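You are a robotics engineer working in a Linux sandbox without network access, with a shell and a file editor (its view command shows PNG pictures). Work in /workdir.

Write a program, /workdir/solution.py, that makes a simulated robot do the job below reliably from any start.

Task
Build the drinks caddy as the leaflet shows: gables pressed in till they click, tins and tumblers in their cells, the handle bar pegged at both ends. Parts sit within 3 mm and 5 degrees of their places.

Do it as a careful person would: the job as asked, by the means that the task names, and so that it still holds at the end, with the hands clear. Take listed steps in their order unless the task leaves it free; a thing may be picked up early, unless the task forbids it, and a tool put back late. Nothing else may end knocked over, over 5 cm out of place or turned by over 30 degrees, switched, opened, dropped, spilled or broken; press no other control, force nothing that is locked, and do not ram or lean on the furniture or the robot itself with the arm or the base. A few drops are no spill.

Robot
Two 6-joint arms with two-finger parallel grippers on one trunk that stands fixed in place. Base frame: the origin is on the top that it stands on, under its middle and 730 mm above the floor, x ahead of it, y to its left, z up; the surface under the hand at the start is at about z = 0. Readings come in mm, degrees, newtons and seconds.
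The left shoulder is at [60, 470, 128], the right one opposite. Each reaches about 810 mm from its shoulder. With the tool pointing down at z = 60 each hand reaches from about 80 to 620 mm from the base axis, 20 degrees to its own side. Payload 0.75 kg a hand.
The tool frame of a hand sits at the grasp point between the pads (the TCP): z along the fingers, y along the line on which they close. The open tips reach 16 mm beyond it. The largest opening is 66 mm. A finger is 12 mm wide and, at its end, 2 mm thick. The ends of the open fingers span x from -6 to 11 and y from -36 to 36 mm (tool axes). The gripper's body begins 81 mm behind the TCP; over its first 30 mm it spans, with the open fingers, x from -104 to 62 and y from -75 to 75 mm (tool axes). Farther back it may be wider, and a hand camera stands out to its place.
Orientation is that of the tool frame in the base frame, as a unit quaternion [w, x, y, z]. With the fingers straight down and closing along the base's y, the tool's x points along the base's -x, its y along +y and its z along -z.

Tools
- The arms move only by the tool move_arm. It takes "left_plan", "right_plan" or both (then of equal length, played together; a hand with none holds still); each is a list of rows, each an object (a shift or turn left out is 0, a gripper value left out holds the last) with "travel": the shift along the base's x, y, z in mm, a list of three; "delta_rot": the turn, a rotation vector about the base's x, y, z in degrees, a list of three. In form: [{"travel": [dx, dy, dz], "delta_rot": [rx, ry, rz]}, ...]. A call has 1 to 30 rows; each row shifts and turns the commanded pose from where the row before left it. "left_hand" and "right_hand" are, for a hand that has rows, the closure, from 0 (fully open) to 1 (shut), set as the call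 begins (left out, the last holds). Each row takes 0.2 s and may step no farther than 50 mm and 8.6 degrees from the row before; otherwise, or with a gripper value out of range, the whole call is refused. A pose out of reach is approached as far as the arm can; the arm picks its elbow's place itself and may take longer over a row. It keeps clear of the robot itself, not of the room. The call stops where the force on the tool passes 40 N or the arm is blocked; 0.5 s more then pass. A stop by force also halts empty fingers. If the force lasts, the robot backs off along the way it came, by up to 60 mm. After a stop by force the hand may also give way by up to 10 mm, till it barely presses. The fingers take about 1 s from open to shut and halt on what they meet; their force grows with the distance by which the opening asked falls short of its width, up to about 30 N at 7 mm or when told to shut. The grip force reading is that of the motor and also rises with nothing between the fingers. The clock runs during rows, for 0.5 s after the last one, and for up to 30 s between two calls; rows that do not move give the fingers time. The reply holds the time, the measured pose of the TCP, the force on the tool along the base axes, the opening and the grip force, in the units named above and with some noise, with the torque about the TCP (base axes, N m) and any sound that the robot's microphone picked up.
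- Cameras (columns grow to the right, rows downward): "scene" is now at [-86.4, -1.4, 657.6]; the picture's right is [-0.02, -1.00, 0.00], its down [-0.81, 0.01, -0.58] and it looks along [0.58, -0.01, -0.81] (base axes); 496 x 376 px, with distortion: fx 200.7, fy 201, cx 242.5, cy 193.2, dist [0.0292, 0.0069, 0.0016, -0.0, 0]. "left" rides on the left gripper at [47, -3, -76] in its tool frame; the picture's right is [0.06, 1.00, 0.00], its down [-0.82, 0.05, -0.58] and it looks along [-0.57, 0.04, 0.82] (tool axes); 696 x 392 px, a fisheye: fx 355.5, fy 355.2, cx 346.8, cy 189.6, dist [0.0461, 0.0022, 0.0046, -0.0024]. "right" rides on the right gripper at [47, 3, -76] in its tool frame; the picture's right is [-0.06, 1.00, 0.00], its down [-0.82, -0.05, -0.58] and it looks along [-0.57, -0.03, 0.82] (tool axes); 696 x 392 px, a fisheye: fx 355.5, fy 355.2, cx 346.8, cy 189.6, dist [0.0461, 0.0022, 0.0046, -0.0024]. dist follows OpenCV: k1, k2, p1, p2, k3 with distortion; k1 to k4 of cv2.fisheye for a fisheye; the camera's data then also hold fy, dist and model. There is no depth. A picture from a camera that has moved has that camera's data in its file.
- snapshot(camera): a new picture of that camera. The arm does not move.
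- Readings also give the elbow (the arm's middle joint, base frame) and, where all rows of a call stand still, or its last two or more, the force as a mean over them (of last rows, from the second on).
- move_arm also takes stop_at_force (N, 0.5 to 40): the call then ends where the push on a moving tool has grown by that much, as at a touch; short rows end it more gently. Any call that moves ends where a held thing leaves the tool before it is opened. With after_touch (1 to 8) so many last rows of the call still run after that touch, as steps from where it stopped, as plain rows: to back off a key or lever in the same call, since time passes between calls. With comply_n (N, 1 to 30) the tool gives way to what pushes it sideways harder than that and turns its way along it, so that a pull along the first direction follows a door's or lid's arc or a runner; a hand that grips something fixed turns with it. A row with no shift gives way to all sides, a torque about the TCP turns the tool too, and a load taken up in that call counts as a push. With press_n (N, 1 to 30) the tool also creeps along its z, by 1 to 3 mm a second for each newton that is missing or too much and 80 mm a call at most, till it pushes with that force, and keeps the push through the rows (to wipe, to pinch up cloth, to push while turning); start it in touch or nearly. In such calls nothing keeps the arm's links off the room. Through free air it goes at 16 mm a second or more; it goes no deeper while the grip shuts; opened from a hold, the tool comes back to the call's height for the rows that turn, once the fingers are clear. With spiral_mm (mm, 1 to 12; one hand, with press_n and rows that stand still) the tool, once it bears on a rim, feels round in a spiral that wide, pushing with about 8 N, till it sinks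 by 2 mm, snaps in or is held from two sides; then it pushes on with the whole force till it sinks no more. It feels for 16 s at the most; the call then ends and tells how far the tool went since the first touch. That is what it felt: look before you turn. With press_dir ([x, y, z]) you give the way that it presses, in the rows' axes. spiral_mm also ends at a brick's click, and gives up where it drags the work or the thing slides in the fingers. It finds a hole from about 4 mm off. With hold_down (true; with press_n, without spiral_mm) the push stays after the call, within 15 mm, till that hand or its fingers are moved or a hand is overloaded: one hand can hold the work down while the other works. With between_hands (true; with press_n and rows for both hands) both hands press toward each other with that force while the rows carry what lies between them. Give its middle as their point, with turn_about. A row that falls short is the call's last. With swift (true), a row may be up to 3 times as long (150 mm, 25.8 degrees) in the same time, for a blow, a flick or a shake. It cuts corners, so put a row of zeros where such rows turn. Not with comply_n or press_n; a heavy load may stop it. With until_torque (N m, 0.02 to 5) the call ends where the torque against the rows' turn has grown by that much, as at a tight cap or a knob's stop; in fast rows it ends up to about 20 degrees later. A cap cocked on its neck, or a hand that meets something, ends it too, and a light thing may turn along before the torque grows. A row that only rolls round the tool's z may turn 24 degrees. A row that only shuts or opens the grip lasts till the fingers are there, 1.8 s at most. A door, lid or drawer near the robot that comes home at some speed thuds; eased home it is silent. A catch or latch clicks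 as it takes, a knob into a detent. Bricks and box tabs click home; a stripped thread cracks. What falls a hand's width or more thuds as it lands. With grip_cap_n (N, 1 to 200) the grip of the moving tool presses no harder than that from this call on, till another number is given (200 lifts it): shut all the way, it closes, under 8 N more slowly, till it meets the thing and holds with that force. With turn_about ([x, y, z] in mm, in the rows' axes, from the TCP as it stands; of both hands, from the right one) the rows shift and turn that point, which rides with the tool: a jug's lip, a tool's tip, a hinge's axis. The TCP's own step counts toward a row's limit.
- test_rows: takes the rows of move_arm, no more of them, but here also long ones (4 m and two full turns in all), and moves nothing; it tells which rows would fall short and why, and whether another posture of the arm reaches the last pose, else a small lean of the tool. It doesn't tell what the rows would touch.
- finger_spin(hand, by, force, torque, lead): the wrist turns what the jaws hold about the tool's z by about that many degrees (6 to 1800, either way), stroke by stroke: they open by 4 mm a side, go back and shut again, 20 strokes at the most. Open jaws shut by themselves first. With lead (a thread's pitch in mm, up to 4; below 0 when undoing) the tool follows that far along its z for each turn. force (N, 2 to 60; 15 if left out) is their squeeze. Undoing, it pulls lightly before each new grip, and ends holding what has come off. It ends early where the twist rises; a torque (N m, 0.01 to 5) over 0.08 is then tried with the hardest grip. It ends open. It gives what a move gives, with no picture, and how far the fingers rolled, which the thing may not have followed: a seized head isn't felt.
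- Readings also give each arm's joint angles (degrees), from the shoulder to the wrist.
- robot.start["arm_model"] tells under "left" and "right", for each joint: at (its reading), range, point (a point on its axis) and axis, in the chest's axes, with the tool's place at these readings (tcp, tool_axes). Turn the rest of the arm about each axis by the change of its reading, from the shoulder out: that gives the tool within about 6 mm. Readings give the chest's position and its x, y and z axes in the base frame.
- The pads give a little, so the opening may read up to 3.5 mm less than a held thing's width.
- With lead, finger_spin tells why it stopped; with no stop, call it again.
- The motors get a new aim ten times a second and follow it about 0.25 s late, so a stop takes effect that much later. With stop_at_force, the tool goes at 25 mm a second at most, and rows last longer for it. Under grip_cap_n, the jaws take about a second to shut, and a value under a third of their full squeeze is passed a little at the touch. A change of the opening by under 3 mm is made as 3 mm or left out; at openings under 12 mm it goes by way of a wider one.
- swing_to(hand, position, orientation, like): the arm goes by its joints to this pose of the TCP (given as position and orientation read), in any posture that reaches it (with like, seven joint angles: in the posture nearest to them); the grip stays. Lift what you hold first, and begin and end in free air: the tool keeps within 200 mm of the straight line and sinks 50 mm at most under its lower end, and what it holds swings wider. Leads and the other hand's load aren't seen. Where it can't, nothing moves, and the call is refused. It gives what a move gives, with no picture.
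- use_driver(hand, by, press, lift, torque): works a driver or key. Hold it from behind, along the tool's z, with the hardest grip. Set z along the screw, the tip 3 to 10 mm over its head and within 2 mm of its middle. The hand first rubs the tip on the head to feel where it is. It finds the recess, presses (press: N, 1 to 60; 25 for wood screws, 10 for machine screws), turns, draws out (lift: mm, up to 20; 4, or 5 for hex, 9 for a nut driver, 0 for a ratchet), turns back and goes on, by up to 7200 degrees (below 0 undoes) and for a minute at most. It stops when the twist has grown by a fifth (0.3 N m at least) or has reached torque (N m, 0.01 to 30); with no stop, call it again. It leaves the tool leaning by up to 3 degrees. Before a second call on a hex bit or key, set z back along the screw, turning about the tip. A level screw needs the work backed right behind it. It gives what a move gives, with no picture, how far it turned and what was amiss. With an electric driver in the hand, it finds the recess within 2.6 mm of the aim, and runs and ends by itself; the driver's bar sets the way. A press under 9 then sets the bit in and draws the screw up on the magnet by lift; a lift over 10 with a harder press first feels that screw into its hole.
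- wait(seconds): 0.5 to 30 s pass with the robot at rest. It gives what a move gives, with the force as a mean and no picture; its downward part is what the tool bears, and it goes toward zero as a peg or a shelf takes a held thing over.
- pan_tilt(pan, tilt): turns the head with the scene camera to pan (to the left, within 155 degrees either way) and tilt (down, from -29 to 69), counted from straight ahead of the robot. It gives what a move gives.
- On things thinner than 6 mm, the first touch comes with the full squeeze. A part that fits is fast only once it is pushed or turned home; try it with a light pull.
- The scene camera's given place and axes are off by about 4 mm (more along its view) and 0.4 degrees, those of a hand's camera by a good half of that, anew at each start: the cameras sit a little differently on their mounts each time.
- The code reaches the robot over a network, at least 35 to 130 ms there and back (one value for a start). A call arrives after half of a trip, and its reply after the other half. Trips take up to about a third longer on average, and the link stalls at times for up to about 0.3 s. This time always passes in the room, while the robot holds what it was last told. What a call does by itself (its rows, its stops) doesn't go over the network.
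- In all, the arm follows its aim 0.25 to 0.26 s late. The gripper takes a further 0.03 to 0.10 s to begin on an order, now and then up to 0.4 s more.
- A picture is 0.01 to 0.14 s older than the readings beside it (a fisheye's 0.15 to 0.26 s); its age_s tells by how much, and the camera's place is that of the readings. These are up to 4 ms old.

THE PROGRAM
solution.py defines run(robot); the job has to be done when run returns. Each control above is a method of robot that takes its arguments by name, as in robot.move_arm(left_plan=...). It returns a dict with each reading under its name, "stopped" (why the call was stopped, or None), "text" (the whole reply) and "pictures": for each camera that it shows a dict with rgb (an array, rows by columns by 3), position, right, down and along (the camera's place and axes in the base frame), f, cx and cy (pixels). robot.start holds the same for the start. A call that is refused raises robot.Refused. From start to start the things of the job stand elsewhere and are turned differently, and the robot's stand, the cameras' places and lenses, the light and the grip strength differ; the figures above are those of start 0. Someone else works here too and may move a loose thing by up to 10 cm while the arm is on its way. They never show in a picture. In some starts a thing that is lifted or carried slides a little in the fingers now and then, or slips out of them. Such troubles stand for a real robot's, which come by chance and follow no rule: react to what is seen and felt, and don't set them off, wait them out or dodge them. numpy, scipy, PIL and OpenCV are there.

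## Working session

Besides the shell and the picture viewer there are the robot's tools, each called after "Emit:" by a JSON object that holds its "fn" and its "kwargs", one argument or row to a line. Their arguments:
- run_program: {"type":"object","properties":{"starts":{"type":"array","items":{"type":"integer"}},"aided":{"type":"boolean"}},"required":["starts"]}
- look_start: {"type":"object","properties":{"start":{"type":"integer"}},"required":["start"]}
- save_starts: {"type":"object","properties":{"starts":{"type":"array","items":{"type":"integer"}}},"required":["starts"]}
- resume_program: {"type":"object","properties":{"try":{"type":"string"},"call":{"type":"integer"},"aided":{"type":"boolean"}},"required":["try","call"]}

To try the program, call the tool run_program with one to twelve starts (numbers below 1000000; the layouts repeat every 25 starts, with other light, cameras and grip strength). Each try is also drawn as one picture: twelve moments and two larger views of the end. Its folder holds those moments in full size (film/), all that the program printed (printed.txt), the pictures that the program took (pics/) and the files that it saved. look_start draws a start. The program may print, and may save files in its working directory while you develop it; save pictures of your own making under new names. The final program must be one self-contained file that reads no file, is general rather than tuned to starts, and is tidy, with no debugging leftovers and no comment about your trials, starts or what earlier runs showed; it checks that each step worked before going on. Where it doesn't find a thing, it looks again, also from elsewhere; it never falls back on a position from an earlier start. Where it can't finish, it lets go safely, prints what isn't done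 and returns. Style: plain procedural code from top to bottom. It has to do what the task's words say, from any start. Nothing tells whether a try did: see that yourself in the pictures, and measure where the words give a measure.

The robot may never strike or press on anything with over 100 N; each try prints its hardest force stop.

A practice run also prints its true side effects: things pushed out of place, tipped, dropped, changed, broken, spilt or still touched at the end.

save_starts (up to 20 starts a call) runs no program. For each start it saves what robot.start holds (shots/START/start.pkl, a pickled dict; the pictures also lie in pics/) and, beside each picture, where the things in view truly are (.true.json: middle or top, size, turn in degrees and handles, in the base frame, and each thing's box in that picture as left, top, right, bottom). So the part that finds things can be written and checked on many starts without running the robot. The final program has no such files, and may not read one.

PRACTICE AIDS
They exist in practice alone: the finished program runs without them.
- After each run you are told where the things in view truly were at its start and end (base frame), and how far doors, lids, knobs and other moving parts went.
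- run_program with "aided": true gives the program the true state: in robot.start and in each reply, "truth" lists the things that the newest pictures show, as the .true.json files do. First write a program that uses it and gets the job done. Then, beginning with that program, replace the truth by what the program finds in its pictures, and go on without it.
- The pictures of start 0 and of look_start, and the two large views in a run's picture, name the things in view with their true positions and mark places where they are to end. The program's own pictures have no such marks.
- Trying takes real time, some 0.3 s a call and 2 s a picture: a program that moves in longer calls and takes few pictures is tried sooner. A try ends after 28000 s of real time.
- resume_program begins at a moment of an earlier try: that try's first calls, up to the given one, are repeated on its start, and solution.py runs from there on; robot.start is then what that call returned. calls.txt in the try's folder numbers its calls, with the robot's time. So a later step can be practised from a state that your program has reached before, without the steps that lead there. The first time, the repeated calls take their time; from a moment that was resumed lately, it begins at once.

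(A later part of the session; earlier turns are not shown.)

```bash
cd /workdir && cat src/h_measuring.py src/i_handling.py
```

```text
# ---------------------------------------------------------------- measuring with the hand cameras

PLAY = {"divider": [0.3, 0.3, 0.3, 1.2, 0.2, 0.2], "gable": [0.3, 0.3, 0.3, 1, 0.2, 0.2],
        "middle rail": [0.3, 0.3, 0.3, 0.5, 0.2, 0.1], "side rail": [0.3, 0.3, 0.3, 0.5, 0.2, 0.1],
        "bar": [0.7, 0.3, 0.3, 1, 0.1, 0.1], "peg": [0.5, 0.5, 1, 1, 1, 0]}
CAN_PLAY, RACK_PLAY = [1, 1, 0.3, 0.2, 0.2, 0], [3, 0.5, 0.3, 1.5, 0.2, 0.4]
SEEN, FOUND = 0.25, 0.35


def group_freedoms(job, base, doubt):
    """How a thing on the table, and each part that it carries, may be off. The parts start from their seats."""
    group = group_of(job, base)
    put_group(job, base, base.T)
    swing = 1.5 * math.degrees(doubt / norm(base.shape.high - base.shape.low))
    rise, tilt = max(1, 0.3 * doubt), 2 if base.kind == "peg" else max(0.2, 0.04 * doubt)
    if abs(wrap(lean(base.T), 90)) > 8:
        rise, tilt = doubt, swing
    middle = pose(apply(base.T, (base.shape.low + base.shape.high) / 2))
    whole = freedom([doubt, doubt, rise, tilt, tilt, swing * (lean(base.T) > 8 or base.kind not in CANS)], group, frame=middle)
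    return [whole] + [freedom(PLAY.get(part.kind, CAN_PLAY) if part.done else RACK_PLAY, [part]) for part in group[1:]]


def reaches_for(views, T, doubt):
    """How many pixels to either side of its expected place an edge is looked for, round by round."""
    grain = min(norm(T[:3, 3] - view.T[:3, 3]) / view.focus[0] for view in views)
    return int(min(30, max(6, 2.5 * doubt / grain))), 4, 3


def refine(job, base, views, doubt, tries=0):
    """Fits a thing and what it carries to pictures. The second picture's camera may be off against the first."""
    views = [Record(**dict(vars(view), screens=[Record(**vars(screen)) for screen in view.screens])) for view in views]
    freedoms = group_freedoms(job, base, doubt)
    freedoms += [freedom([2, 2, 2, 0.4, 0.4, 0.4], views=[view], frame=base.T) for view in views[1:]]
    return fit_widely(views, group_of(job, base), placed_bodies(job), freedoms, reaches_for(views, base.T, doubt), tries)


def note_seat(part):
    part.seat = inverse(part.base.T) @ part.T


def confirm(job, part, views, doubt):
    """Fits a thing to pictures, and looks round there unless it fits firmly. If it is not where it was, the step ends."""
    def worth(result):
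        return support(result, *group) + 0.5 * result.firmness

    base, before = part.base or part, part.T
    group, result = group_of(job, base), refine(job, base, views, doubt, tries=10)
    if base.kind in STANDING and (result.firmness < FIRM or support(result, *group) < FOUND):
        base.last_seen = base.T
        found = find_standing(job, base, views[0], before[:3, 3] - 220, before[:3, 3] + 220)
        if found and worth(found := refine(job, base, views, 3, tries=10)) > worth(result) + 0.05:
            result = found
        for body, T in zip(group, result.poses):
            body.T = T
    for lost in (base, part):
        if support(result, *group_of(job, lost)) < FOUND:
            job.empty_spots += [(lost.kind, lost.T[:2, 3])] * (lost.kind in SEATS)
            lose(job, lost)
            raise Trouble(f"the {lost.kind} is gone from its place")
    if part.base:
        note_seat(part)
    if norm(gap(before, part.T)[:3]) > 15:
        raise Trouble(f"the {part.kind} is not where it was")


def check_seats(job, parts, views):
    """Measures parts that stand loose in the caddy; those that are off their seats are to be set in again."""
    confirm(job, job.floor, views, 3)
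    for part in parts:
        freedoms = [freedom(2.5 * np.array(PLAY.get(part.kind, CAN_PLAY)), [part])]
        freedoms += [freedom([1, 1, 1, 0.3, 0.3, 0.3], views=[view], frame=job.floor.T) for view in views[1:]]
        result = fit_widely(views, group_of(job, job.floor), placed_bodies(job), freedoms, reaches_for(views, part.T, 3), 3)
        off = inverse(job.floor.T @ part.seat) @ part.T
        if support(result, part) < SEEN:
            lose(job, part)
        elif norm(off[:3, 3] * [1, 1, 0.6]) > 2.4 or lean(off) > 4:
            part.base, part.done = None, False
    for part in parts:
        if not part.done:
            raise Trouble(f"the {part.kind} is off its place")


def hidden_share(eye, points, bodies):
    distances = np.linalg.norm(points - eye, axis=1)
    return (cast(bodies, eye, unit(points - eye))[0] < distances - 2).mean()


def telling_viewpoints(job, arm, part, places, choices, cost, avoided=(), screens=()):
    """Free viewpoints that are cheap and from which little is hidden of a part at some places, the best first."""
    points = np.vstack([apply(T, part.shape.marks[::1 + len(part.shape.marks) // 50]) for T in places])
    others = [body for body in placed_bodies(job) if body is not part] + list(screens)
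    free = itertools.islice(free_viewpoints(job, arm, choices, cost, avoided), 40)
    return sorted(free, key=lambda choice: cost(choice) + 60 * hidden_share((choice.T @ arm.camera)[:3, 3], points, others))


def inspect(job, arm, part, near):
    """A slanting picture of a part, from a viewpoint near a posture of an arm or else from the other hand."""
    def cost(choice):
        slant = 0.7 if HANDLING[part.kind].round else abs(rz(choice.azimuth)[:, 0] @ part.T[:3, 1])
        steep = 15 * (abs(choice.dip - 57) > 10)
        return 0.3 * np.abs(choice.q - near).max() + 0.1 * choice.distance + 40 * abs(slant - 0.7) + steep

    def look_with(looker):
        choices = viewpoints(job, looker, apply(part.T, part.shape.marks).mean(0), (35, 50, 65, 80), (210, 250, 300))
        return look_from(job, looker, telling_viewpoints(job, looker, part, [part.T], choices, cost))

    other = job.arms[OTHER[arm.hand]]
    try:
        return look_with(arm)
    except NoWay:
        if other.holds:
            raise
    near = other.q
    return look_with(other)


def watch(job, arm, seat):
    """A picture from the other hand, brought to where it sees the held part's way in from the side and is clear of the arm."""
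    def cost(choice):
        across = abs(rz(choice.azimuth)[:, 0] @ tool(arm)[:3, 1])
        return 0.05 * effort(watcher, choice.q) + 0.15 * choice.distance + 50 * (1 - across) + 0.5 * abs(choice.dip - 35)

    watcher, part, rules = job.arms[OTHER[arm.hand]], arm.holds, HANDLING[arm.holds.kind]
    choices = viewpoints(job, watcher, apply(seat, rules.gates[-1] * rules.way), (20, 35, 50), (180, 220, 270, 330),
                         range(0, 360, 15))
    path = postures(arm, place_poses(part.kind, seat, arm.grip[None])[0, 0])
    avoided = [body for q in [(arm.q + path[0]) / 2, *path] for body in arm_bodies(arm, q)]
    try:
        choices = telling_viewpoints(job, watcher, part, [seat @ rules.arrival, seat], choices, cost, avoided, arm_bodies(arm, path[0]))
        return look_from(job, watcher, choices, travel)
    except NoWay:
        park(job, watcher)
        return look(job, watcher.hand)


def slip_freedom(arm, doubt):
    """How a held part may have slid between the pads."""
    return freedom([doubt, 0.3, doubt, 0.7, doubt, 0.7], [arm.holds], frame=tool(arm) @ pose(PAD))


def measure_hold(job, arm, doubt):
    """Measures the caddy and the held part against the hand that holds it, with both hand cameras."""
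    part, views = arm.holds, [look(job, arm.hand), look(job, OTHER[arm.hand])]
    freedoms = [slip_freedom(arm, doubt), freedom([3, 3, 3, 0.5, 0.5, 0.5], views=views[1:], frame=job.floor.T)]
    freedoms += group_freedoms(job, job.floor, doubt)
    result = fit_widely(views, group_of(job, job.floor) + [part], placed_bodies(job), freedoms, (int(4 + 3 * doubt), 4, 3))
    arm.grip = inverse(part.T) @ tool(arm)
    return result


def measure_offer(job, giver, doubt):
    """Measures a held part against the hand that is to take it over."""
    part, views = giver.holds, [look(job, OTHER[giver.hand]), look(job, giver.hand)]
    freedoms = [slip_freedom(giver, doubt), freedom([2, 2, 2, 0.5, 0.5, 0.5], [part], views[1:], tool(giver))]
    result = fit_widely(views, [part], placed_bodies(job), freedoms, (int(8 + 4 * doubt), 4, 3))
    giver.grip = inverse(part.T) @ tool(giver)
    return result


# ---------------------------------------------------------------- searching with the hand cameras

SEARCH_PATTERN = [np.zeros(3)] + [rz(angle)[:, 0] * radius for radius, angles in (
    (130, (0, 120, 240, 60, 180, 300)), (250, range(0, 360, 30))) for angle in angles]


def rest_poses(part):
    """The ways in which a part comes to rest on the table; a peg also rests in its rack."""
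    turns = [np.eye(3), rx(86.7 if part.kind == "tumbler" else 90)] + [rx(180)] * HANDLING[part.kind].round
    poses = [pose(-(part.shape.corners @ R[2]).min() * UP, R) for R in turns]
    return poses + ([shifted(poses[0], 14 * UP), shifted(poses[1], 10 * UP)] if part.kind == "peg" else [])


def patches(job, view, part):
    """Spots on the table where a picture shows a patch that may be the part, and that nothing known explains."""
    image = colour_map(view, part.shape.colour, expected_sight(view, placed_bodies(job)))
    mask = ndimage.binary_opening(image > 0.1, iterations=1 + 2 * view.fisheye)
    _, _, stats, middles = cv2.connectedComponentsWithStats(np.uint8(mask))
    rays = rays_through(view, middles)
    distances = (25 - view.T[2, 3]) / np.minimum(rays[:, 2], -0.2)
    spots = view.T[:3, 3] + rays * distances[:, None]
    sizes = stats[:, cv2.CC_STAT_AREA] * (distances / view.focus[0]) ** 2 / np.sort(part.shape.high - part.shape.low)[1:].prod()
    on_table = (spots[:, 0] > 0) & (spots[:, :2] @ WALL_WAYS.T < job.walls).all(1) & (rays[:, 2] < -0.3)
    return list(spots[1:][(on_table & (sizes > 0.08) & (sizes < 2))[1:]])


def look_down(job, spot, distances, away_from=None):
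    """A picture of a spot from above; if another is given, from a place well apart from that one's."""
    free = [arm for arm in job.arms.values() if not arm.holds]
    arm = job.arms[away_from.camera] if away_from else min(free, key=lambda arm: norm(spot - SHOULDER[arm.hand]))

    def cost(choice):
        apart = norm((choice.T @ arm.camera)[:3, 3] - away_from.T[:3, 3]) if away_from else 160
        return 0.1 * effort(arm, choice.q) + 0.3 * abs(apart - 160) + 0.5 * abs(choice.dip - 70)

    return look_from(job, arm, free_viewpoints(job, arm, viewpoints(job, arm, spot, (45, 58, 70, 85), distances), cost))


def look_twice(job, spot, distances):
    first = look_down(job, spot, distances)
    return [first, look_down(job, spot, distances + (distances[-1] + 50,), first)]


def find_in_views(job, part, views, spot):
    """Looks for a part in pictures of a spot: lying anyhow, where it was taken from, or in a seat. Tells whether it is there."""
    radius = 25 + norm(part.shape.high - part.shape.low) / 2
    low, high = [*(spot[:2] - radius), 0], [*(spot[:2] + radius), 20 + radius]
    known, found = placed_bodies(job), []
    guesses = [part.came_from] + [job.floor.T @ seat for seat in open_seats(job, part.kind)]
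    guesses = [T for T in guesses if T is not None and norm(T[:2, 3] - spot[:2]) < radius]
    guesses += [T @ rest for rest in rest_poses(part) for T, _ in hunt(views, [new_body(part.kind, rest)], low, high, known)]
    askew = [T for T, _ in hunt(views, [new_body(part.kind, np.eye(4))], low, high, known, resting=False, count=3)]
    part.base = None
    for number, part.T in enumerate(guesses + askew):
        refine(job, part, views, 4, tries=3)
        found.append((support(refine(job, part, views, 2), part) + 0.08 * (number < len(guesses)), part.T))
    best = max(found, key=lambda item: item[0], default=(0, None))
    part.T = best[1] if best[0] > 0.5 else None
    return part.T is not None


def look_closely(job, part, spot):
    """Looks for a part in two close pictures of a spot; tells whether it is there."""
    with contextlib.suppress(NoWay):
        views = look_twice(job, spot * [1, 1, 0] + 25 * UP, (210, 260) if part.kind == "peg" else (280, 330))
        return find_in_views(job, part, views, spot)
    return False


def search(job, parts, middle, looks, views=()):
    """Looks round a spot, ever farther out, and closely at each patch that may be one of some like parts."""
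    def pictures():
        yield from views
        for step in SEARCH_PATTERN[:looks]:
            with contextlib.suppress(NoWay):
                yield look_down(job, (middle + step) * [1, 1, 0] + 20 * UP, (300, 360))

    missing, checked = [part for part in parts if part.T is None], []
    for view in pictures() if missing else ():
        for spot in sorted(patches(job, view, missing[0]), key=lambda spot: norm(spot - middle))[:4]:
            if all(norm(spot - other) > 25 for other in checked) and norm(spot - middle) < 150 + 15 * looks:
                checked.append(spot)
                if look_closely(job, missing[0], spot):
                    checked[-1] = missing.pop(0).T[:3, 3]
            if not missing:
                return


# ---------------------------------------------------------------- taking and handing over

def grasp(job, arm, part, hold, grip):
    """Goes the last stretch to a part, shuts the fingers on it and returns the grip as it has come out.

    Where that fails, they open and draw back."""
    set_opening(job, arm, hold.opening)
    target = part.T @ grip
    for back, pace in ((24, 12), (8, 8), (0, 4)):
        stopped = go(job, arm, target @ pose(-back * UP), pace)["stopped"]
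        off = gap(np.eye(4), inverse(target) @ tool(arm))
        if stopped or off[2] + back < -4:
            back_off(job, arm, 50 - back)
            raise Trouble(f"the fingers met something on their way to the {part.kind}")
    set_opening(job, arm, 0)
    if abs(arm.opening - (hold.width - 1.5)) > 3.5:
        set_opening(job, arm, hold.opening)
        back_off(job, arm, 50)
        raise Trouble(f"the fingers did not get the {part.kind}")
    return grip @ twist(off * [1, 0, 1, 0, 1, 0])


def seize(job, plan):
    """Looks at a part from the side and from before the grasp, and grasps it; returns the grip."""
    arm, part, grip = plan.arm, plan.part, plan.turn @ plan.grip
    first = inspect(job, arm, part, postures(arm, part.T @ grip))
    confirm(job, part, [first], 8)
    job.failed_picks.append(plan)
    reach(job, arm, part.T @ grip @ pose(-50 * UP))
    confirm(job, part, [look(job, arm.hand)] + [first] * (part.kind == "peg"), 2)
    if spare_of(postures(arm, pick_poses(part, grip[None])[0, 0])).min() < 1.5:
        raise Trouble(f"the {part.kind} is out of reach with this grip")
    grip = inverse(plan.turn) @ grasp(job, arm, part, plan.hold, grip)
    job.failed_picks.clear()
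    return grip


def take(job, plan):
    arm, part = plan.arm, plan.part
    arm.grip, arm.holds, arm.hold = seize(job, plan), part, plan.hold
    part.base, part.done, part.came_from = None, False, part.T
    go(job, arm, shifted(tool(arm), 45 * UP), 10, free=False)


def let_go(job, arm, retreat):
    arm.holds = None
    set_opening(job, arm, arm.opening + 7)
    back_off(job, arm, retreat)


def hand_over(job, giver, placing):
    """Passes the held part to the other hand, in the grip that leaves least to do."""
    part, taker = giver.holds, job.arms[OTHER[giver.hand]]
    over = taking_over(part, giver.hold, giver.grip, finishing_costs(taker.hand, part.kind, placing))
    meeting = plan_meeting(job, giver, taker, over.turn @ over.grip) if over else None
    if meeting is None:
        raise Trouble(f"the {part.kind} cannot change hands")
    reach(job, giver, meeting @ giver.grip)
    giver.grip = inverse(over.turn) @ giver.grip
    carry(giver)
    travel(job, taker, part.T @ over.grip @ pose(-50 * UP), winding=True, **closure(taker, FULL_OPENING))
    for doubt in (4, 1.5):
        if support(measure_offer(job, giver, doubt), part) < SEEN:
            raise Trouble(f"the {part.kind} does not show in the fingers")
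        go(job, taker, part.T @ over.grip @ pose(-40 * UP), 8, still=2)
    taker.grip, taker.holds, taker.hold = grasp(job, taker, part, over.hold, over.grip), part, over.hold
    let_go(job, giver, 90)


def set_aside(job, arm):
    """Lays the held part on a free spot of the table and lets go of it."""
    part, random = arm.holds, np.random.default_rng(6)
    as_held = pose(-(part.shape.corners @ part.T[2, :3]).min() * UP, part.T[:3, :3])
    spots = random.uniform([150, -450, -180], [550, 450, 180], (4000, 3))
    bodies, points = fixed_obstacles(job, [part]), hand_points(arm.opening + 8)
    choices = []
    for lying in (rest_poses(part)[part.kind not in (*CANS, "bar")], as_held):
        places = flat_poses(spots) @ pose(-12 * UP) @ lying @ random.choice(HANDLING[part.kind].turns, len(spots))
        outlines = places[:, None, :2, 3] + part.shape.marks[::5] @ np.swapaxes(places[:, :2, :3], -1, -2)
        roomy = sample(free_table(job, [part]), (outlines - CORNER)[..., ::-1] / FINE).min(1)
        tools = places[np.argsort(-roomy)[:300]] @ arm.grip
        cost, row = best_row(job, arm, np.stack([pose(60 * UP) @ tools, tools, tools @ pose(-50 * UP)], 1), points, bodies)
        choices.append((cost + 100 * (lying is as_held), tools[row]))
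    cost, target = min(choices, key=lambda choice: choice[0])
    if cost == np.inf:
        raise Trouble(f"there is no room to lay the {part.kind} down")
    reach(job, arm, shifted(target, 60 * UP))
    for height, pace in ((10, 10), (0, 4)):
        go(job, arm, shifted(target, height * UP), pace, free=False)
    let_go(job, arm, 50)


# ---------------------------------------------------------------- setting in

BAR_SHORT = 3.0


def goal(job, part, seat):
    """Where a part is to end. A peg goes where the bar's hole is."""
    if part.kind != "peg":
        return job.floor.T @ seat
    bar = apply(inverse(job.floor.T), parts_of(job, "bar")[0].T[:3, 3])
    return job.floor.T @ pose(bar * [1, 0, 0]) @ seat


def offset(job, part, seat):
    """How far a part is short of its seat, and how far its leading end is off to the side."""
    way = HANDLING[part.kind].way
    T = inverse(goal(job, part, seat)) @ part.T
    end = -way * (-part.shape.corners @ way).max()
    off = apply(T, end) - end
    return off @ way, norm(off - (off @ way) * way)


def advance(job, arm, seat, short, pace, free=False):
    """Leads the held part along its way till it is that far short of its seat; tells by how much it stays behind."""
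    part = arm.holds
    go(job, arm, goal(job, part, seat) @ pose(short * HANDLING[part.kind].way) @ arm.grip, pace, free=free)
    return offset(job, part, seat)[0] - short


def arrive(job, arm, seat):
    """Brings the held part above the caddy and, if that stands as it did, before its seat; measures both there."""
    part, grip = arm.holds, arm.grip
    before = goal(job, part, seat) @ HANDLING[part.kind].arrival
    top = max(apply(body.T, body.shape.corners)[:, 2].max() for body in group_of(job, job.floor))
    level = (before @ grip)[2, 3] + top + 15 - apply(before, part.shape.corners)[:, 2].min()
    reach(job, arm, tool(arm, raised(arm, postures(arm, before @ grip), level)))
    confirm(job, job.floor, [watch(job, arm, job.floor.T @ seat), look(job, arm.hand)], 5)
    travel(job, arm, goal(job, part, seat) @ HANDLING[part.kind].arrival @ grip, winding=True)
    caddy = job.floor.T
    result = measure_hold(job, arm, 4)
    if support(result, *group_of(job, job.floor)) < FOUND:
        arm.grip = grip
        put_group(job, job.floor, caddy)
        lose(job, job.floor)
        raise Trouble("the caddy is not where it was")
    if support(result, part) < FOUND and support(measure_hold(job, arm, 9), part) < SEEN:
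        arm.grip = grip
        raise Trouble(f"the {part.kind} does not show in the fingers")
    if norm(gap(grip, arm.grip)) > 6:
        raise Trouble(f"the {part.kind} has slid in the fingers")


def feel_round(job, arm):
    """Lets the held part, which bears on a rim, feel round for the opening, and measures where that has led."""
    send(job, arm, [], 10, press_n=6, spiral_mm=4, press_dir=[0, 0, -1])
    lose_command(arm)
    measure_hold(job, arm, 7)
    measure_hold(job, arm, 2)


def pass_gate(job, arm, seat, gate):
    """Brings the held part through a narrow opening: it is measured before it, and drawn back where it meets the rim."""
    rules = HANDLING[arm.holds.kind]
    free, across = gate == rules.gates[0], np.cross(rules.way, [0, 1, 0])
    for attempt in range(7):
        advance(job, arm, seat, gate + 8, 8, free and not attempt)
        measure_hold(job, arm, 1.5)
        aimed = seat @ pose((attempt > 2) * turn(90 * attempt * rules.way) @ across)
        for beyond in (4.5, 2, 5, 2, 5, 2):
            advance(job, arm, aimed, gate + beyond, 3, free)
            if beyond == 2 and offset(job, arm.holds, aimed)[1] < rules.slack:
                break
        if advance(job, arm, aimed, gate - 6, 3) < 3.5:
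            return
        if attempt % 2 and arm.holds.kind != "bar":
            feel_round(job, arm)
            if offset(job, arm.holds, seat)[0] < gate - 3:
                return
    raise Trouble(f"the {arm.holds.kind} does not go in")


def press_down(job, arm, most):
    """Pushes the held part down ever harder, up to a force or till it clicks, and eases off."""
    q = postures(arm, shifted(tool(arm), -UP))
    for force in range(5, most + 1, 5):
        if bear_on(job, arm, q, -force * UP)["stopped"] or job.clicked:
            break
    bear_on(job, arm, arm.q, 0 * UP)


def bring_home(job, arm, seat):
    """Leads the held part the last stretch, and measures that it has got there. A gable has to click."""
    part = arm.holds
    end = BAR_SHORT if part.kind == "bar" else 0
    for attempt in range(4):
        if part.kind in CANS:
            advance(job, arm, seat, 7, 8, free=True)
            measure_hold(job, arm, 1.5)
            advance(job, arm, seat, 3, 3, free=True)
        advance(job, arm, seat, end or -1.5, 4)
        if part.kind == "gable" and not job.clicked:
            press_down(job, arm, 30)
        elif attempt and part.kind != "bar" and offset(job, part, seat)[0] > 1.2:
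            press_down(job, arm, 10)
        measure_hold(job, arm, 1.5)
        short, aside = offset(job, part, seat)
        if job.clicked if part.kind == "gable" else max(abs(short - end), aside) < 1.6 + 0.3 * attempt:
            return
        advance(job, arm, seat, end + 5, 4)
    raise Trouble(f"the {part.kind} does not go home")


def set_in(job, arm, seat):
    """Leads the held part into its seat; where it does not go in, it is drawn out again."""
    rules = HANDLING[arm.holds.kind]
    arrive(job, arm, seat)
    job.clicked = False
    try:
        advance(job, arm, seat, rules.gates[0] + rules.hover - 4, 12, free=True)
        for gate in rules.gates:
            pass_gate(job, arm, seat, gate)
        bring_home(job, arm, seat)
    except Trouble:
        if arm.holds:
            advance(job, arm, seat, rules.gates[0] + rules.hover, 8)
        raise


def draw_bar_home(job, arm, seat):
    """Slides the bar, by the peg that is in it, till the peg's head meets the gable."""
    bar, before = parts_of(job, "bar")[0], arm.holds.T[:3, 3]
    inward = -np.sign(seat[0, 3]) * job.floor.T[:3, 0]
    go(job, arm, shifted(job.floor.T @ seat @ arm.grip, inward), 2, free=False)
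    bar.T = shifted(bar.T, (arm.holds.T[:3, 3] - before) @ inward * inward)
    note_seat(bar)


def move_caddy(job):
    """Slides the caddy, by one of its boards, to where the rest of the job is clearly easier, if there is such a place."""
    job.stand, plan = job.floor.T, plan_drag(job)
    if plan:
        arm, other = plan.arm, job.arms[OTHER[plan.arm.hand]]
        park(job, other)
        seize(job, plan)
        hold = inverse(job.floor.T) @ tool(arm)
        try:
            park(job, other)
            follow(job, arm, drag_rows(job, arm, plan.way, hold), still=2, free=False)
        finally:
            job.stand = tool(arm) @ inverse(hold)
            put_group(job, job.floor, job.stand)
            let_go(job, arm, HANDLING[plan.part.kind].retreat)
        confirm(job, job.floor, [look(job, arm.hand)], 5)
```

```bash
cd /workdir && cat src/d_motion.py
```

```text
# ---------------------------------------------------------------- moving
#
# Each joint rests somewhere in a band round its command: it trails by its friction and hangs by its
# share of the weight. The commands lead by that much, and a Kalman filter learns the amounts:
# sag (6), friction (6) and the error of the book-kept command (6).

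SAG = np.array([0.0, 1.25, 0.25, 0.0, 0.17, 0.0])
FRICTION = np.array([0.12, 1.15, 0.4, 0.08, 0.2, 0.12])
LAG_SPREAD = np.r_[0.1, 0.3, 0.2, 0.2, 0.2, 0.1, 0.2 * FRICTION, 3, 3, 6, 0.5, 0.5, 0.5]
SCATTER = np.array([0.55, 0.55, 0.55, 0.12, 0.12, 0.12])
COMPLIANCE = np.array([0.24, 0.26, 0.2, 0.8, 0.55, 1.0])
FULL_OPENING = 66.0


def new_arm(hand, reading):
    q = read_joints(hand, reading)
    arm = Record(hand=hand, q=q, lag=np.r_[SAG, FRICTION, np.zeros(6)], lag_cov=np.diag(LAG_SPREAD ** 2),
                 base=np.eye(4), offsets=np.zeros(6), mount=np.eye(4),
                 camera=inverse(forward(hand, q)) @ given_pose(reading["pictures"][hand]),
                 opening=reading[hand + "_grip_width"], force=np.zeros(3), holds=None, hold=None, grip=None)
    lose_command(arm)
    return arm


def tool(arm, q=None):
    """Where the tool truly is, or would be at other joint readings."""
    return arm.base @ forward(arm.hand, (arm.q if q is None else q) + arm.offsets)


def postures(arm, poses):
    """The joint readings for true poses."""
    return solve_joints(arm.hand, inverse(arm.base) @ poses) - arm.offsets


def joints_for(arm, T, spare=0.0):
    """The joint readings for a pose; None unless it lies within reach with that many degrees to spare."""
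    q = postures(arm, T)
    return q if spare_of(q) > spare else None


def arm_bodies(arm, q=None):
    joints = chain(arm.hand, arm.q if q is None else q)[1]
    links = [link_body(joints[0] * [1, 1, 0], joints[0], 75), link_body(joints[0], joints[2], 50),
             link_body(joints[2], joints[3], 50)]
    return gripper_bodies(tool(arm, q), arm.opening) + links


def carry(arm):
    if arm.holds:
        arm.holds.T = tool(arm) @ inverse(arm.grip)


def take_reading(job, reading):
    for arm in job.arms.values():
        arm.q = read_joints(arm.hand, reading)
        arm.opening = reading[arm.hand + "_grip_width"]
        arm.force = np.array(reading[arm.hand + "_force"])
        carry(arm)
    job.clicked |= "snap" in str(reading.get("heard"))
    return reading


def weight_shares(q):
    """How each joint's sag and friction compare with those at a middling reach."""
    lever = (0.55 * math.sin(math.radians(q[1] + 11)) + 0.45 * math.sin(math.radians(q[1] + q[2]))) / 0.75
    return np.array([1, lever, 1, 1, 1, 1]), np.array([1, 0.4 + 0.6 * abs(lever), 1, 1, 1, 1])


def command_for(arm, q, side):
    """The command under which the joints come to rest at q, when they get there from that side."""
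    hanging, rubbing = weight_shares(q)
    return moved(forward(arm.hand, q + side * rubbing * arm.lag[6:12] - hanging * arm.lag[:6]), -arm.lag[12:])


def learn_lag(arm, sliding, distance):
    """Updates the lag model from the joints that were sliding when the arm came to rest."""
    aimed = solve_joints(arm.hand, moved(arm.command, arm.lag[12:]))
    if spare_of(aimed) < -5:
        return
    hanging, rubbing = weight_shares(arm.q)
    to_joints = np.linalg.inv(jacobian(arm.hand, arm.q))
    arm.lag_cov[12:, 12:] += np.diag((0.35 + min(distance, 300) / 90) * SCATTER) ** 2
    H = np.hstack([np.diag(hanging), -np.diag(rubbing * arm.side), to_joints])
    miss = wrap(arm.q - aimed) - H[:, :12] @ arm.lag[:12]
    noise = to_joints * SCATTER ** 2 @ to_joints.T + np.diag(np.where(sliding, 0.03, FRICTION) ** 2)
    gain = arm.lag_cov @ H.T @ np.linalg.inv(H @ arm.lag_cov @ H.T + noise)
    arm.lag = arm.lag + gain @ miss
    arm.lag[6:12] = arm.lag[6:12].clip(0.4 * FRICTION, 2 * FRICTION)
    arm.lag_cov = arm.lag_cov - gain @ H @ arm.lag_cov


def send(job, arm, commands, still=0, **options):
    """Plays a list of commanded poses; returns the last reading."""
    rows, last = [], arm.command
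    for command in commands:
        step = gap(last, command)
        count = int(max(norm(step[:3]) / 49, norm(step[3:]) / 8.5)) + 1
        rows += [step / count] * count
        last = command
    rows += [np.zeros(6)] * still
    for batch in np.array_split(rows, math.ceil(len(rows) / 30)):
        plan = [{"travel": row[:3].tolist(), "delta_rot": row[3:].tolist()} for row in batch]
        reading = take_reading(job, job.robot.move_arm(**{arm.hand + "_plan": plan}, **options))
        for row in batch:
            arm.command = moved(arm.command, row)
        reading["stopped"] = reading["stopped"] or reading.get("cut short")
        if reading["stopped"]:
            lose_command(arm)
            break
    check_hold(job, arm)
    return reading


def check_hold(job, arm):
    if arm.holds and arm.opening < 0.4 * arm.hold.width:
        part, arm.holds = arm.holds, None
        lose(job, part)
        raise Trouble(f"the {part.kind} slipped out of the fingers")


def group_of(job, base):
    """A body with all that stands on or in it."""
    return [base] + [body for body in job.bodies if body.base is base]


def lose(job, body):
    """Forgets where a thing is, with all that it carries."""
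    body.last_seen, body.base, body.done = body.T, None, False
    for part in group_of(job, body):
        part.T = None


def lose_command(arm):
    """Where the command is not known, it is taken to be the one that holds the arm where it is."""
    arm.side = np.zeros(6)
    arm.lag[12:] = arm.lag_cov[12:, :] = arm.lag_cov[:, 12:] = 0
    arm.lag_cov[12:, 12:] = np.diag(LAG_SPREAD[12:]) ** 2
    arm.command = command_for(arm, arm.q, arm.side)


def eased(size):
    """The shares of a way at which rows end, easing in and out; at full speed it would take size rows."""
    count = math.ceil(size) + (2 if size > 1 else 0)
    speeds = np.minimum(1, np.minimum(np.arange(1, count + 1) / 2, np.arange(count, 0, -1) ** 2 / 6))
    return np.cumsum(speeds) / speeds.sum()


def line(arm, A, B, pace):
    """Joint angles, a row apart, on the straight way from A to B."""
    step = gap(A, B)
    size = max(norm(step[:3]) / pace, norm(step[3:]) / min(7.5, pace / 3), 0.1)
    path = [joints_for(arm, moved(A, step * share)) for share in eased(size)]
    if any(q is None for q in path):
        raise NoWay(f"a pose is out of the {arm.hand} arm's reach")
    return path


def sweep(hand, a, b, pace):
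    """Joint angles, a row apart, on the even way from one posture to another."""
    spots = np.array([forward(hand, a + (b - a) * share)[:3, 3] for share in np.linspace(0, 1, 5)])
    length = np.linalg.norm(np.diff(spots, axis=0), axis=1).sum()
    turned = max(np.abs(b - a).max(), norm(gap(forward(hand, a), forward(hand, b))[3:]))
    return [a + (b - a) * share for share in eased(max(length / pace, turned / 7.5, 0.1))]


def follow(job, arm, path, still=1, free=True, **options):
    """Leads the arm through joint angles. With free, it touches nothing and the lag is learnt."""
    commands, before, start = [], arm.q, arm.q
    for q in path:
        arm.side = (arm.side + (q - before) / (0.03 + 0.1 * FRICTION)).clip(-1, 1)
        commands.append(command_for(arm, q, arm.side))
        before = q
    reading = send(job, arm, commands, still, **options)
    if free and still and not reading["stopped"]:
        learn_lag(arm, (arm.q - start) * arm.side > 0.1, 7 * np.abs(arm.q - start).max())
    return reading


def go(job, arm, target, pace=30, **options):
    return follow(job, arm, line(arm, tool(arm), target, pace), **options)


def bear_on(job, arm, q, force):
    """Pushes on what the tool touches in a posture, leading each joint by as much as it gives under that force."""
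    give = COMPLIANCE * (np.degrees(jacobian(arm.hand, q)[:3]).T @ force / 1000)
    start, end = solve_joints(arm.hand, np.array([arm.command, command_for(arm, q + give, arm.side)]))
    return send(job, arm, [forward(arm.hand, start + (end - start) * share) for share in np.linspace(0.15, 1, 7)], still=3)


def back_off(job, arm, distance):
    """Draws the tool back along its fingers, or as far as the arm can."""
    for share in (1, 0.8, 0.6, 0.4):
        target = tool(arm) @ pose(-share * distance * UP)
        if joints_for(arm, target, 1) is not None:
            return go(job, arm, target, 10, free=False, still=2)


def closure(arm, width):
    return {arm.hand + "_hand": min(1.0, max(0.0, 1 - width / FULL_OPENING))}


def set_opening(job, arm, width, **options):
    return send(job, arm, [], 1, **closure(arm, width), **options)


# ---------------------------------------------------------------- keeping clear

POST = make_shape("dark", [round_piece((60, 0), (60, 30), sides=8), box(-130, 40, -40, 40, 30, 560),
                           box(-200, 20, -110, 110, 540, 780)], 0)
PALM_POINTS = np.vstack([PALM.marks[PALM.marks[:, 2] > -150],
                         [(x, y + x / 4, -68) for x in (-20, -7, 7, 20) for y in range(-64, 65, 13)],
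                         [(x + y / 4, y, -82) for x in range(-100, -35, 9) for y in (-12, 0, 12)]])
LINK_SPOTS = np.linspace(0, 1, 7)[:, None]
BEND_RADIUS = 62.0
WALL_WAYS = np.array([[1, 0], [0, 1], [0, -1]])
CELL, CORNER = 10.0, np.array([-250.0, -900.0])
NOWHERE = Record(heights=np.full((1, 1), -1e3), walls=np.full(3, 1e4))


@functools.cache
def finger_points():
    """Points all over the skin of a finger."""
    points = []
    for z in (16.5, 12, 6, -1, -8, -15, -22, -30, -39, -49, -59, -70):
        x0, x1, y0, y1 = (np.interp(z, FINGER_SECTIONS[:, 4], column) for column in FINGER_SECTIONS.T[:4])
        points += [(x, y, z) for x in np.linspace(x0, x1, int((x1 - x0) / 9) + 2) for y in (y0, y1)]
        points += [(x, (y0 + y1) / 2, z) for x in (x0, x1) if y1 - y0 > 9]
    return np.array(points)


def hand_points(opening, held=None, grip=None):
    """Points on a hand, and on what it holds, in the tool's frame."""
    points = [(finger_points() + [0, opening / 2, 0]) * [1, side, 1] for side in (-1, 1)] + [PALM_POINTS]
    if held:
        points.append(apply(inverse(grip), held.shape.marks[::3]))
    return np.vstack(points)


def placed_bodies(job):
    return [body for body in job.bodies if body.T is not None]


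def fixed_obstacles(job, but):
    return [body for body in placed_bodies(job) if not among(body, but)] + [new_body("post", np.eye(4), POST)]


def obstacles(job, arm):
    return fixed_obstacles(job, [arm.holds]) + arm_bodies(job.arms[OTHER[arm.hand]])


def above_ground(job, points):
    """How high points lie above the table and the strange things on it."""
    cells = ((points[..., :2] - CORNER) / CELL).round().astype(int).clip(0, np.array(job.heights.shape) - 1)
    return points[..., 2] - job.heights[cells[..., 0], cells[..., 1]]


def room_for(job, points, radii, bodies, enough):
    """The least distance, up to enough, from some balls to the table, walls, strange things and those bodies."""
    to_walls = (job.walls - points[:, :2] @ WALL_WAYS.T).min(1)
    room = min(enough, (np.minimum(above_ground(job, points), to_walls) - radii).min())
    for body in bodies:
        corners = apply(body.T, body.shape.corners)
        slack = (radii + enough)[:, None]
        near = np.flatnonzero(((points > corners.min(0) - slack) & (points < corners.max(0) + slack)).all(1))
        if len(near):
            wary = 12 if body.shape.colour == "dark" else 0
            depth = depth_in(body.shape, apply(inverse(body.T), points[near]))
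            room = min(room, (depth - radii[near]).min() - wary)
    return room


def clearance(job, arm, path, points, bodies, enough=30.0, margins=0.0):
    """The least room, beyond any margins, that an arm has on a path, with those points in its tool's frame."""
    balls = []
    for q in path:
        T, joints, _ = chain(arm.hand, q + arm.offsets)
        bend = joints[0] + rz(q[0]) @ ry(q[1]) @ (ELBOW[2] * UP)
        balls.append(np.vstack([apply(T, points), joints[2] + LINK_SPOTS * (joints[3] - joints[2]), apply(T, [0, 0, -160]), bend]))
    balls = apply(arm.base, balls)
    radii = np.r_[np.zeros(len(points)), np.full(len(LINK_SPOTS) + 1, 42.0), BEND_RADIUS] + np.broadcast_to(margins, len(path))[:, None]
    gripper = balls[:, :len(points)] - SHOULDER[arm.hand]
    own_base = np.maximum(np.hypot(gripper[..., 0], gripper[..., 1]) - 80, gripper[..., 2] - 50) - radii[:, :len(points)]
    return min(own_base.min(), room_for(job, balls.reshape(-1, 3), radii.ravel(), bodies, enough))


def raised(arm, q, level):
    """The posture with the tool lifted to a level, and drawn in if it has to be."""
    T = tool(arm, q)
    inward = unit((SHOULDER[arm.hand] - T[:3, 3]) * [1, 1, 0])
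    for pull in range(0, 200, 25):
        lifted = joints_for(arm, shifted(T, max(0, level - T[2, 3]) * UP + pull * inward), 3)
        if lifted is not None and np.abs(lifted - q).max() < 90:
            return lifted
    return q


def plain_detours(arm, start, goal):
    """Lists of postures by way of which an arm may get to a goal: up and across, or first back along the fingers."""
    lowest = tool(arm, goal)[2, 3] if arm.holds else 0
    levels = [lowest] + [level for level in (150, 190, 230, 270, 310, 360) if level > lowest]
    for level in levels:
        yield [raised(arm, start, level), raised(arm, goal, level)]
    for back, level in itertools.product((60, 120), levels[::2]):
        if (q := joints_for(arm, tool(arm, start) @ pose(-back * UP), 3)) is not None:
            yield [q, raised(arm, q, level), raised(arm, goal, level)]


def winding_detours(start, goal, is_free):
    """A list of postures found by growing a random tree from either end, if the two meet."""
    def nearest(tree, q):
        return min(tree, key=lambda way: norm((way[-1] - q) * [1, 1, 1, 0.4, 0.5, 0.3]))

    random, trees = np.random.default_rng(2), ([[start]], [[goal]])
    for number in range(500):
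        own, other = trees[number % 2], trees[1 - number % 2]
        aim = (own[random.integers(len(own))][-1] + random.normal(size=6) * random.choice([6, 15, 30]) * [1, 1, 1, 1.5, 1.5, 1.5])
        way = nearest(own, aim) + [aim.clip(JOINT_LOW + 5, JOINT_HIGH - 5)]
        if is_free(*way[-2:]):
            own.append(way)
            rest = nearest(other, way[-1])
            if is_free(way[-1], rest[-1]):
                stops, kept = (way + rest[::-1])[::1 - 2 * (number % 2)], [0]
                while kept[-1] < len(stops) - 1:
                    later = range(len(stops) - 1, kept[-1] + 1, -1)
                    kept.append(next((i for i in later if is_free(stops[kept[-1]], stops[i])), kept[-1] + 1))
                yield [stops[i] for i in kept]
                return


def rows_through(arm, stops, pace):
    """Joint angles, a row apart, through some postures. The first and the last stretch are straight."""
    path = stops[:1]
    for number, (a, b) in enumerate(zip(stops, stops[1:])):
        if np.abs(b - a).max() > 0.01:
            straight = number in (0, len(stops) - 2) and min(spare_of(a), spare_of(b)) > 1
            path += line(arm, tool(arm, a), tool(arm, b), pace) if straight else sweep(arm.hand, a, b, pace)
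    return path


def route(job, arm, goal, winding):
    """Joint angles, a row apart, on a free way to a posture; only with winding may it be other than a plain one."""
    start, bodies, points = arm.q, obstacles(job, arm), hand_points(arm.opening, arm.holds, arm.grip)
    at_ends = [min(job.margin, clearance(job, arm, [q], points, bodies)) for q in (start, goal)]
    ends = [forward(arm.hand, q)[:3, 3] for q in (start, goal)]

    def has_room(path, wanted):
        spots = np.array([forward(arm.hand, q)[:3, 3] for q in path])
        needs = [room - 1 + 0.3 * np.maximum(0, np.linalg.norm(spots - end, axis=1) - 70) for room, end in zip(at_ends, ends)]
        return spots[:, 2].max() < 480 and clearance(job, arm, path, points, bodies, 1, np.minimum(wanted, np.minimum(*needs))) >= 0

    for wanted in (job.margin, job.margin / (3 if winding else 1.5)) if at_ends[1] > -13 else ():
        more = winding_detours(start, goal, lambda a, b: has_room([b], wanted) and has_room(sweep(arm.hand, a, b, 18), wanted))
        for detour in itertools.chain(plain_detours(arm, start, goal), more if winding else ()):
            with contextlib.suppress(NoWay):
                if has_room(rows_through(arm, [start, *detour, goal], 18), wanted):
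                    return rows_through(arm, [start, *detour, goal], 34 if arm.holds else 44)
    raise NoWay(f"the {arm.hand} arm finds no free way")


def travel(job, arm, target, winding=False, **options):
    """Takes the tool to a pose by a free way."""
    goal = joints_for(arm, target)
    if goal is None:
        raise NoWay(f"a pose is out of the {arm.hand} arm's reach")
    if follow(job, arm, route(job, arm, goal, winding), 2, **options)["stopped"]:
        raise Trouble(f"the {arm.hand} arm was stopped on its way")


def park(job, arm):
    """Takes an arm out of the way, and out of the head camera's view of the work."""
    side = np.sign(SHOULDER[arm.hand][1])
    home = pose([290, side * 420, 330], rz(-side * 10) @ ry(-15) @ DOWN)
    if norm(gap(tool(arm), home)[:3]) > 30:
        with contextlib.suppress(NoWay):
            travel(job, arm, home, winding=True)
```

```bash
cd /workdir && grep -hn -A1 "^def " src/a_base.py src/b_shapes.py src/c_vision.py src/e_looking.py src/f_finding.py | grep -v "^--" | grep -E 'def |"""' | cut -c1-170; cat dev/ov.py | head -60
```

```text
31:def rx(a):
36:def ry(a):
41:def rz(a):
46:def turn(vector):
50:def turn_vector(R):
54:def pose(p=(0, 0, 0), R=None):
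62:def twist(x):
66:def inverse(T):
70:def apply(T, points):
74:def shifted(T, by):
78:def gap(A, B):
79-    """Shift and turn, in base axes, that lead from pose A to pose B."""
83:def moved(T, step):
87:def norm(v):
91:def unit(v):
95:def heading(v):
99:def wrap(angle, period=360):
103:def lean(T):
117:def chain(hand, q):
118-    """The tool's pose, and a point on and the direction of each joint's axis."""
132:def forward(hand, q):
136:def jacobian(hand, q):
137-    """The tool's shift and turn for one degree of each joint."""
142:def solve_joints(hand, T):
143-    """Joint angles for tool poses, elbow up; beyond the arm's length the elbow is past its limit."""
155:def spare_of(q):
156-    """How many degrees the joints have left before their limits; those of an outstretched elbow count for less."""
160:def read_joints(hand, reading):
161-    """Joint angles as the motors tell them, sharpened by the finer position reading."""
8:def box(x0, x1, y0, y1, z0, z1):
12:def slab(*corners):
13-    """A piece of 6 mm board, from its outline in x and z."""
17:def round_piece(*rings, sides=24):
18-    """A turned piece, from radii and heights."""
23:def depth_in(shape, points):
24-    """How far points lie outside a shape (near corners, somewhat less); negative inside."""
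29:def make_shape(colour, pieces, spacing=5.0):
52:def notched(length, notches, from_top):
53-    """A 50 mm board with half-laps."""
63:def floor_pieces():
69:def cheeks(length, slots):
73:def bar_pieces():
74-    """A square bar with tapered ends, and a ring of wedges round each of its holes."""
122:def new_body(kind, T=None, shape=None):
126:def finger_bodies(T, opening, shapes):
130:def gripper_bodies(T, opening):
134:def cast(bodies, eye, rays):
135-    """For each ray: how far it gets, the number of the body that it meets (-1 for none) and the normal there."""
157:def link_body(a, b, radius):
165:def link_shape(length, radius):
5:def project(view, points):
6-    """Pixels of points in the base frame."""
23:def rays_through(view, pixels):
30:def given_pose(picture):
35:def new_view(camera, picture, T, screens):
36-    """A picture with its camera's pose and the parts of the robot that screen things in it."""
42:def in_picture(view, pixels, border=0):
46:def sample(image, pixels):
52:def hue_of(rgb):
53-    """Red and blue against green, which shade leaves about the same."""
65:def likeness(rgb, colour):
66-    """From 0 to 1: how well pixels agree with a material."""
85:def table_gains(view, bodies):
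86-    """The gains that give the bare table its usual hue; None where too little of it shows."""
106:def freedom(spread, bodies=(), views=(), frame=None):
107-    """A way in which some bodies and cameras may be off together: three shifts and three turns in a frame."""
112:def among(thing, things):
116:def visible_marks(view, body, scene):
117-    """The body's edge marks that should show in a picture, and what should lie on their two sides."""
149:def find_edges(marks, reach):
150-    """Adds to each mark the three likeliest edges on a line across it: offsets in pixels, and weights."""
181:def edge_slopes(marks, freedoms):
182-    """How many pixels each mark moves across its edge for each usual error of the freedoms."""
194:def best_step(slopes, offsets, weights, so_far, reach):
195-    """The errors that lay most marks on edges, and the information on them."""
222:def riders(free):
226:def displace(free, errors):
233:def fit(views, bodies, scene, freedoms, reaches, start=np.zeros(6)):
234-    """Moves bodies and cameras, within the freedoms, till the edges agree with the pictures.
257:def support(result, *bodies):
258-    """The share of some bodies' expected edges that the pictures showed."""
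263:def firmness(result, bodies):
264-    """The support of just those edges that hold the first freedom in its worst direction."""
275:def fit_widely(views, bodies, scene, freedoms, reaches, tries=10):
276-    """The best of some fits, each begun with what the first freedom moves somewhere else; a firm one is the last."""
296:def expected_sight(view, bodies, step=3):
297-    """Per pixel: how far away those bodies or the robot show, and the colour that they have there."""
307:def colour_map(view, colour, expected):
308-    """Per pixel: above zero for the colour, below for any other, and zero where nothing can be told."""
315:def agreement(view, image, depth, marks, poses, width):
316-    """For each pose: how well marks have their colour on the inside and, on the outline, not on the outside."""
329:def hunt(views, parts, low, high, known=(), resting=True, count=1):
330-    """Poses, best first and with their merits, at which a group of parts would explain the pictures.
375:def apart(poses, scores, distance):
376-    """The numbers of the best poses, leaving out those near a better one."""
5:def camera_pose(arm, q=None):
9:def look(job, camera):
10-    """Takes a picture, balanced so that the table has its usual colour."""
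32:def viewpoint(arm, target, azimuth, dip, distance):
33-    """The tool's pose from which its camera sees a point between the open fingers."""
39:def viewpoints(job, arm, target, dips, distances, azimuths=range(0, 360, 20)):
40-    """The viewpoints that an arm reaches."""
50:def make_way(job, arm, poses):
51-    """Parks the other arm if it would be near this one at those poses."""
58:def reach(job, arm, target, **options):
59-    """Takes the tool to a pose, with the other arm out of the way."""
68:def free_viewpoints(job, arm, choices, cost, avoided=()):
69-    """Those of some viewpoints at which an arm is clear of all things, the cheapest first."""
74:def look_from(job, arm, choices, go_there=reach):
75-    """A picture from the first of some viewpoints that an arm gets to."""
84:def effort(arm, q):
97:def new_sight(arm, q, T, error, result, slack):
98-    """A measured camera pose with what turns a miss against it into standard deviations."""
103:def sight_fingertips(arm, view):
104-    """Measures the hand camera's pose against its fingertips; None if they do not show well."""
114:def sight_floor(job, arm, view, rough):
115-    """Measures the hand camera's pose against the floor; None if the floor does not show well."""
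134:def solve_calibration(job, sights):
154:def head_sight(job, near):
155-    """Where, near some pose, the head camera sees the caddy's floor, and how well."""
161:def calibrate(job):
162-    """Calibrates both arms; what the head camera has found is then moved as the floor's place was."""
9:def map_room(job, views):
10-    """Finds the table's far edges, and how high any strange things on it may be."""
31:def rest_pose(body):
35:def put_group(job, body, T):
36-    """Sets a body to a pose; what it carries goes with it."""
42:def candidates(job, body, views, low, high, count=1):
43-    """Poses and merits at which a loose thing, standing as it should, may be."""
54:def mirrors_table(view, T):
55-    """Whether the side of a tumbler at that pose has the table's colour, as polished steel has."""
60:def find_standing(job, body, view, low, high):
61-    """Looks in a picture for a loose thing that stands as it should; tells whether it was found."""
75:def scene_view(job, pan, tilt=58):
81:def survey(job):
82-    """Looks with the head camera for what stands on the table and is not yet known; returns the pictures."""
import sys; sys.path.insert(0,'/workdir/dev')
from dbg import *
exec(source())
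def draw(view,bodies,scale=2,col=(0,255,255)):
    im=cv2.resize(view.rgb.clip(0,255).astype(np.uint8),None,fx=scale,fy=scale,interpolation=cv2.INTER_CUBIC)
    eye=view.T[:3,3]
    for b in bodies:
        s=b.shape; p=apply(b.T,s.marks); r=unit(p-eye); f1=((s.one@b.T[:3,:3].T)*r).sum(1)<0; f2=((s.two@b.T[:3,:3].T)*r).sum(1)<0
        ok=np.where((s.one*s.two).sum(1)>.9,f1!=f2,f1|f2)
        d=cast(bodies,eye,r)[0]; ok&=d>np.linalg.norm(p-eye,axis=1)-1
        for u in project(view,p[ok]):
            if abs(u).max()<3000: cv2.circle(im,tuple(int(c) for c in np.round(((u+.5)*scale-.5)*16)),14,col,-1,cv2.LINE_AA,4)
    return im[::-1,::-1].copy() if view.fisheye else im
import json
KIND={'caddy floor':'floor','handle bar':'bar','handle peg':'peg','orange powder tin':'orange tin','lemon powder tin':'lemon tin','berry powder tin':'berry tin','steel tumbler':'tumbler'}
def from_truth(things,racks=True):
    out=[]; seen=set()
    for t in things:
        k=KIND.get(t['name'],t['name']); c=np.array(t['centre'],float)
        if k not in SHAPES or (k,tuple(c)) in seen: continue
        seen.add((k,tuple(c)))
        R=rz(t['yaw']+(90 if k in('divider','gable') else 0)); s=SHAPES[k]
        b=new_body(k,pose(c-R@((s.low+s.high)/2),R)); b.tilt=t['tilt']; out.append(b)
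    if racks:
        m=[b for b in out if b.kind=='middle rail']; sr=[b for b in out if b.kind=='side rail']
        if m and sr:
            T=m[0].T.copy(); T[2,3]=0
            if apply(inverse(T),sr[0].T[:3,3])[1]>0: T=T@pose(R=rz(180))
            out.append(new_body('rail rack',T))
        d=sorted([b for b in out if b.kind=='divider'],key=lambda b:b.T[1,3])
        if len(d)==2:
            T=d[0].T.copy(); T[2,3]=0
            if T[1,1]<0: T=T@pose(R=rz(180))
            out.append(new_body('plate rack',T@pose([0,67.5,0])))
    return out
def shot(s):
    S=pickle.load(open(f'/workdir/shots/{s}/start.pkl','rb')); th=[]
    for c in ['scene','left','right']: th+=json.load(open(f'/workdir/shots/{s}/pics/000_{c}.true.json'))['things']
    return S,from_truth(th)
SHOTS=list(range(30))+list(range(50,55))+list(range(75,80))
def show(view,res,scale=2,gain=1.3):
    im=cv2.resize((view.rgb*gain).clip(0,255).astype(np.uint8),None,fx=scale,fy=scale,interpolation=cv2.INTER_CUBIC)
    for m in res.marks:
        if m.view is view:
            for u,h in zip(project(view,m.points),m.hits):
                cv2.circle(im,tuple(int(c) for c in np.round(((u+.5)*scale-.5)*16)),14,(0,255,255) if h else (255,0,255),-1,cv2.LINE_AA,4)
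    return im[::-1,::-1].copy() if view.fisheye else im
CAL={'left':([0.73,-0.07,-0.14,-1.58,0.9,0.03],[-0.39,-1.07,0.51,-0.34,0.1,0.08]),'right':([-0.69,-0.21,0.12,1.51,-0.07,-2.66],[-1.1,0.49,-0.14,-0.3,0.04,0.04])}
def log_views(run,cal=CAL):
    L=load(run); out=[]; tag=''
    for n,k,r in L:
        if n=='note': tag=k.get('tag','')
        if 'left_position' in r: last=r
        if n=='snapshot':
            h=k['camera']; P=r['pictures'][h]; Ts={g:forward(g,read_joints(g,last)+cal[g][0]) for g in HANDS}; scr=[]
            for g in HANDS: scr+=gripper_bodies(Ts[g],last[g+'_grip_width'])[:2 if g==h else 3]
            T=given_pose(P) if h=='scene' else Ts[h]@inverse(forward(h,read_joints(h,last)))@given_pose(P)@twist(np.array(cal[h][1]))
            v=new_view(h,P,T,scr); v.tag=tag; v.tools=Ts; out.append(v)
    return out
def hook_views(run):
```

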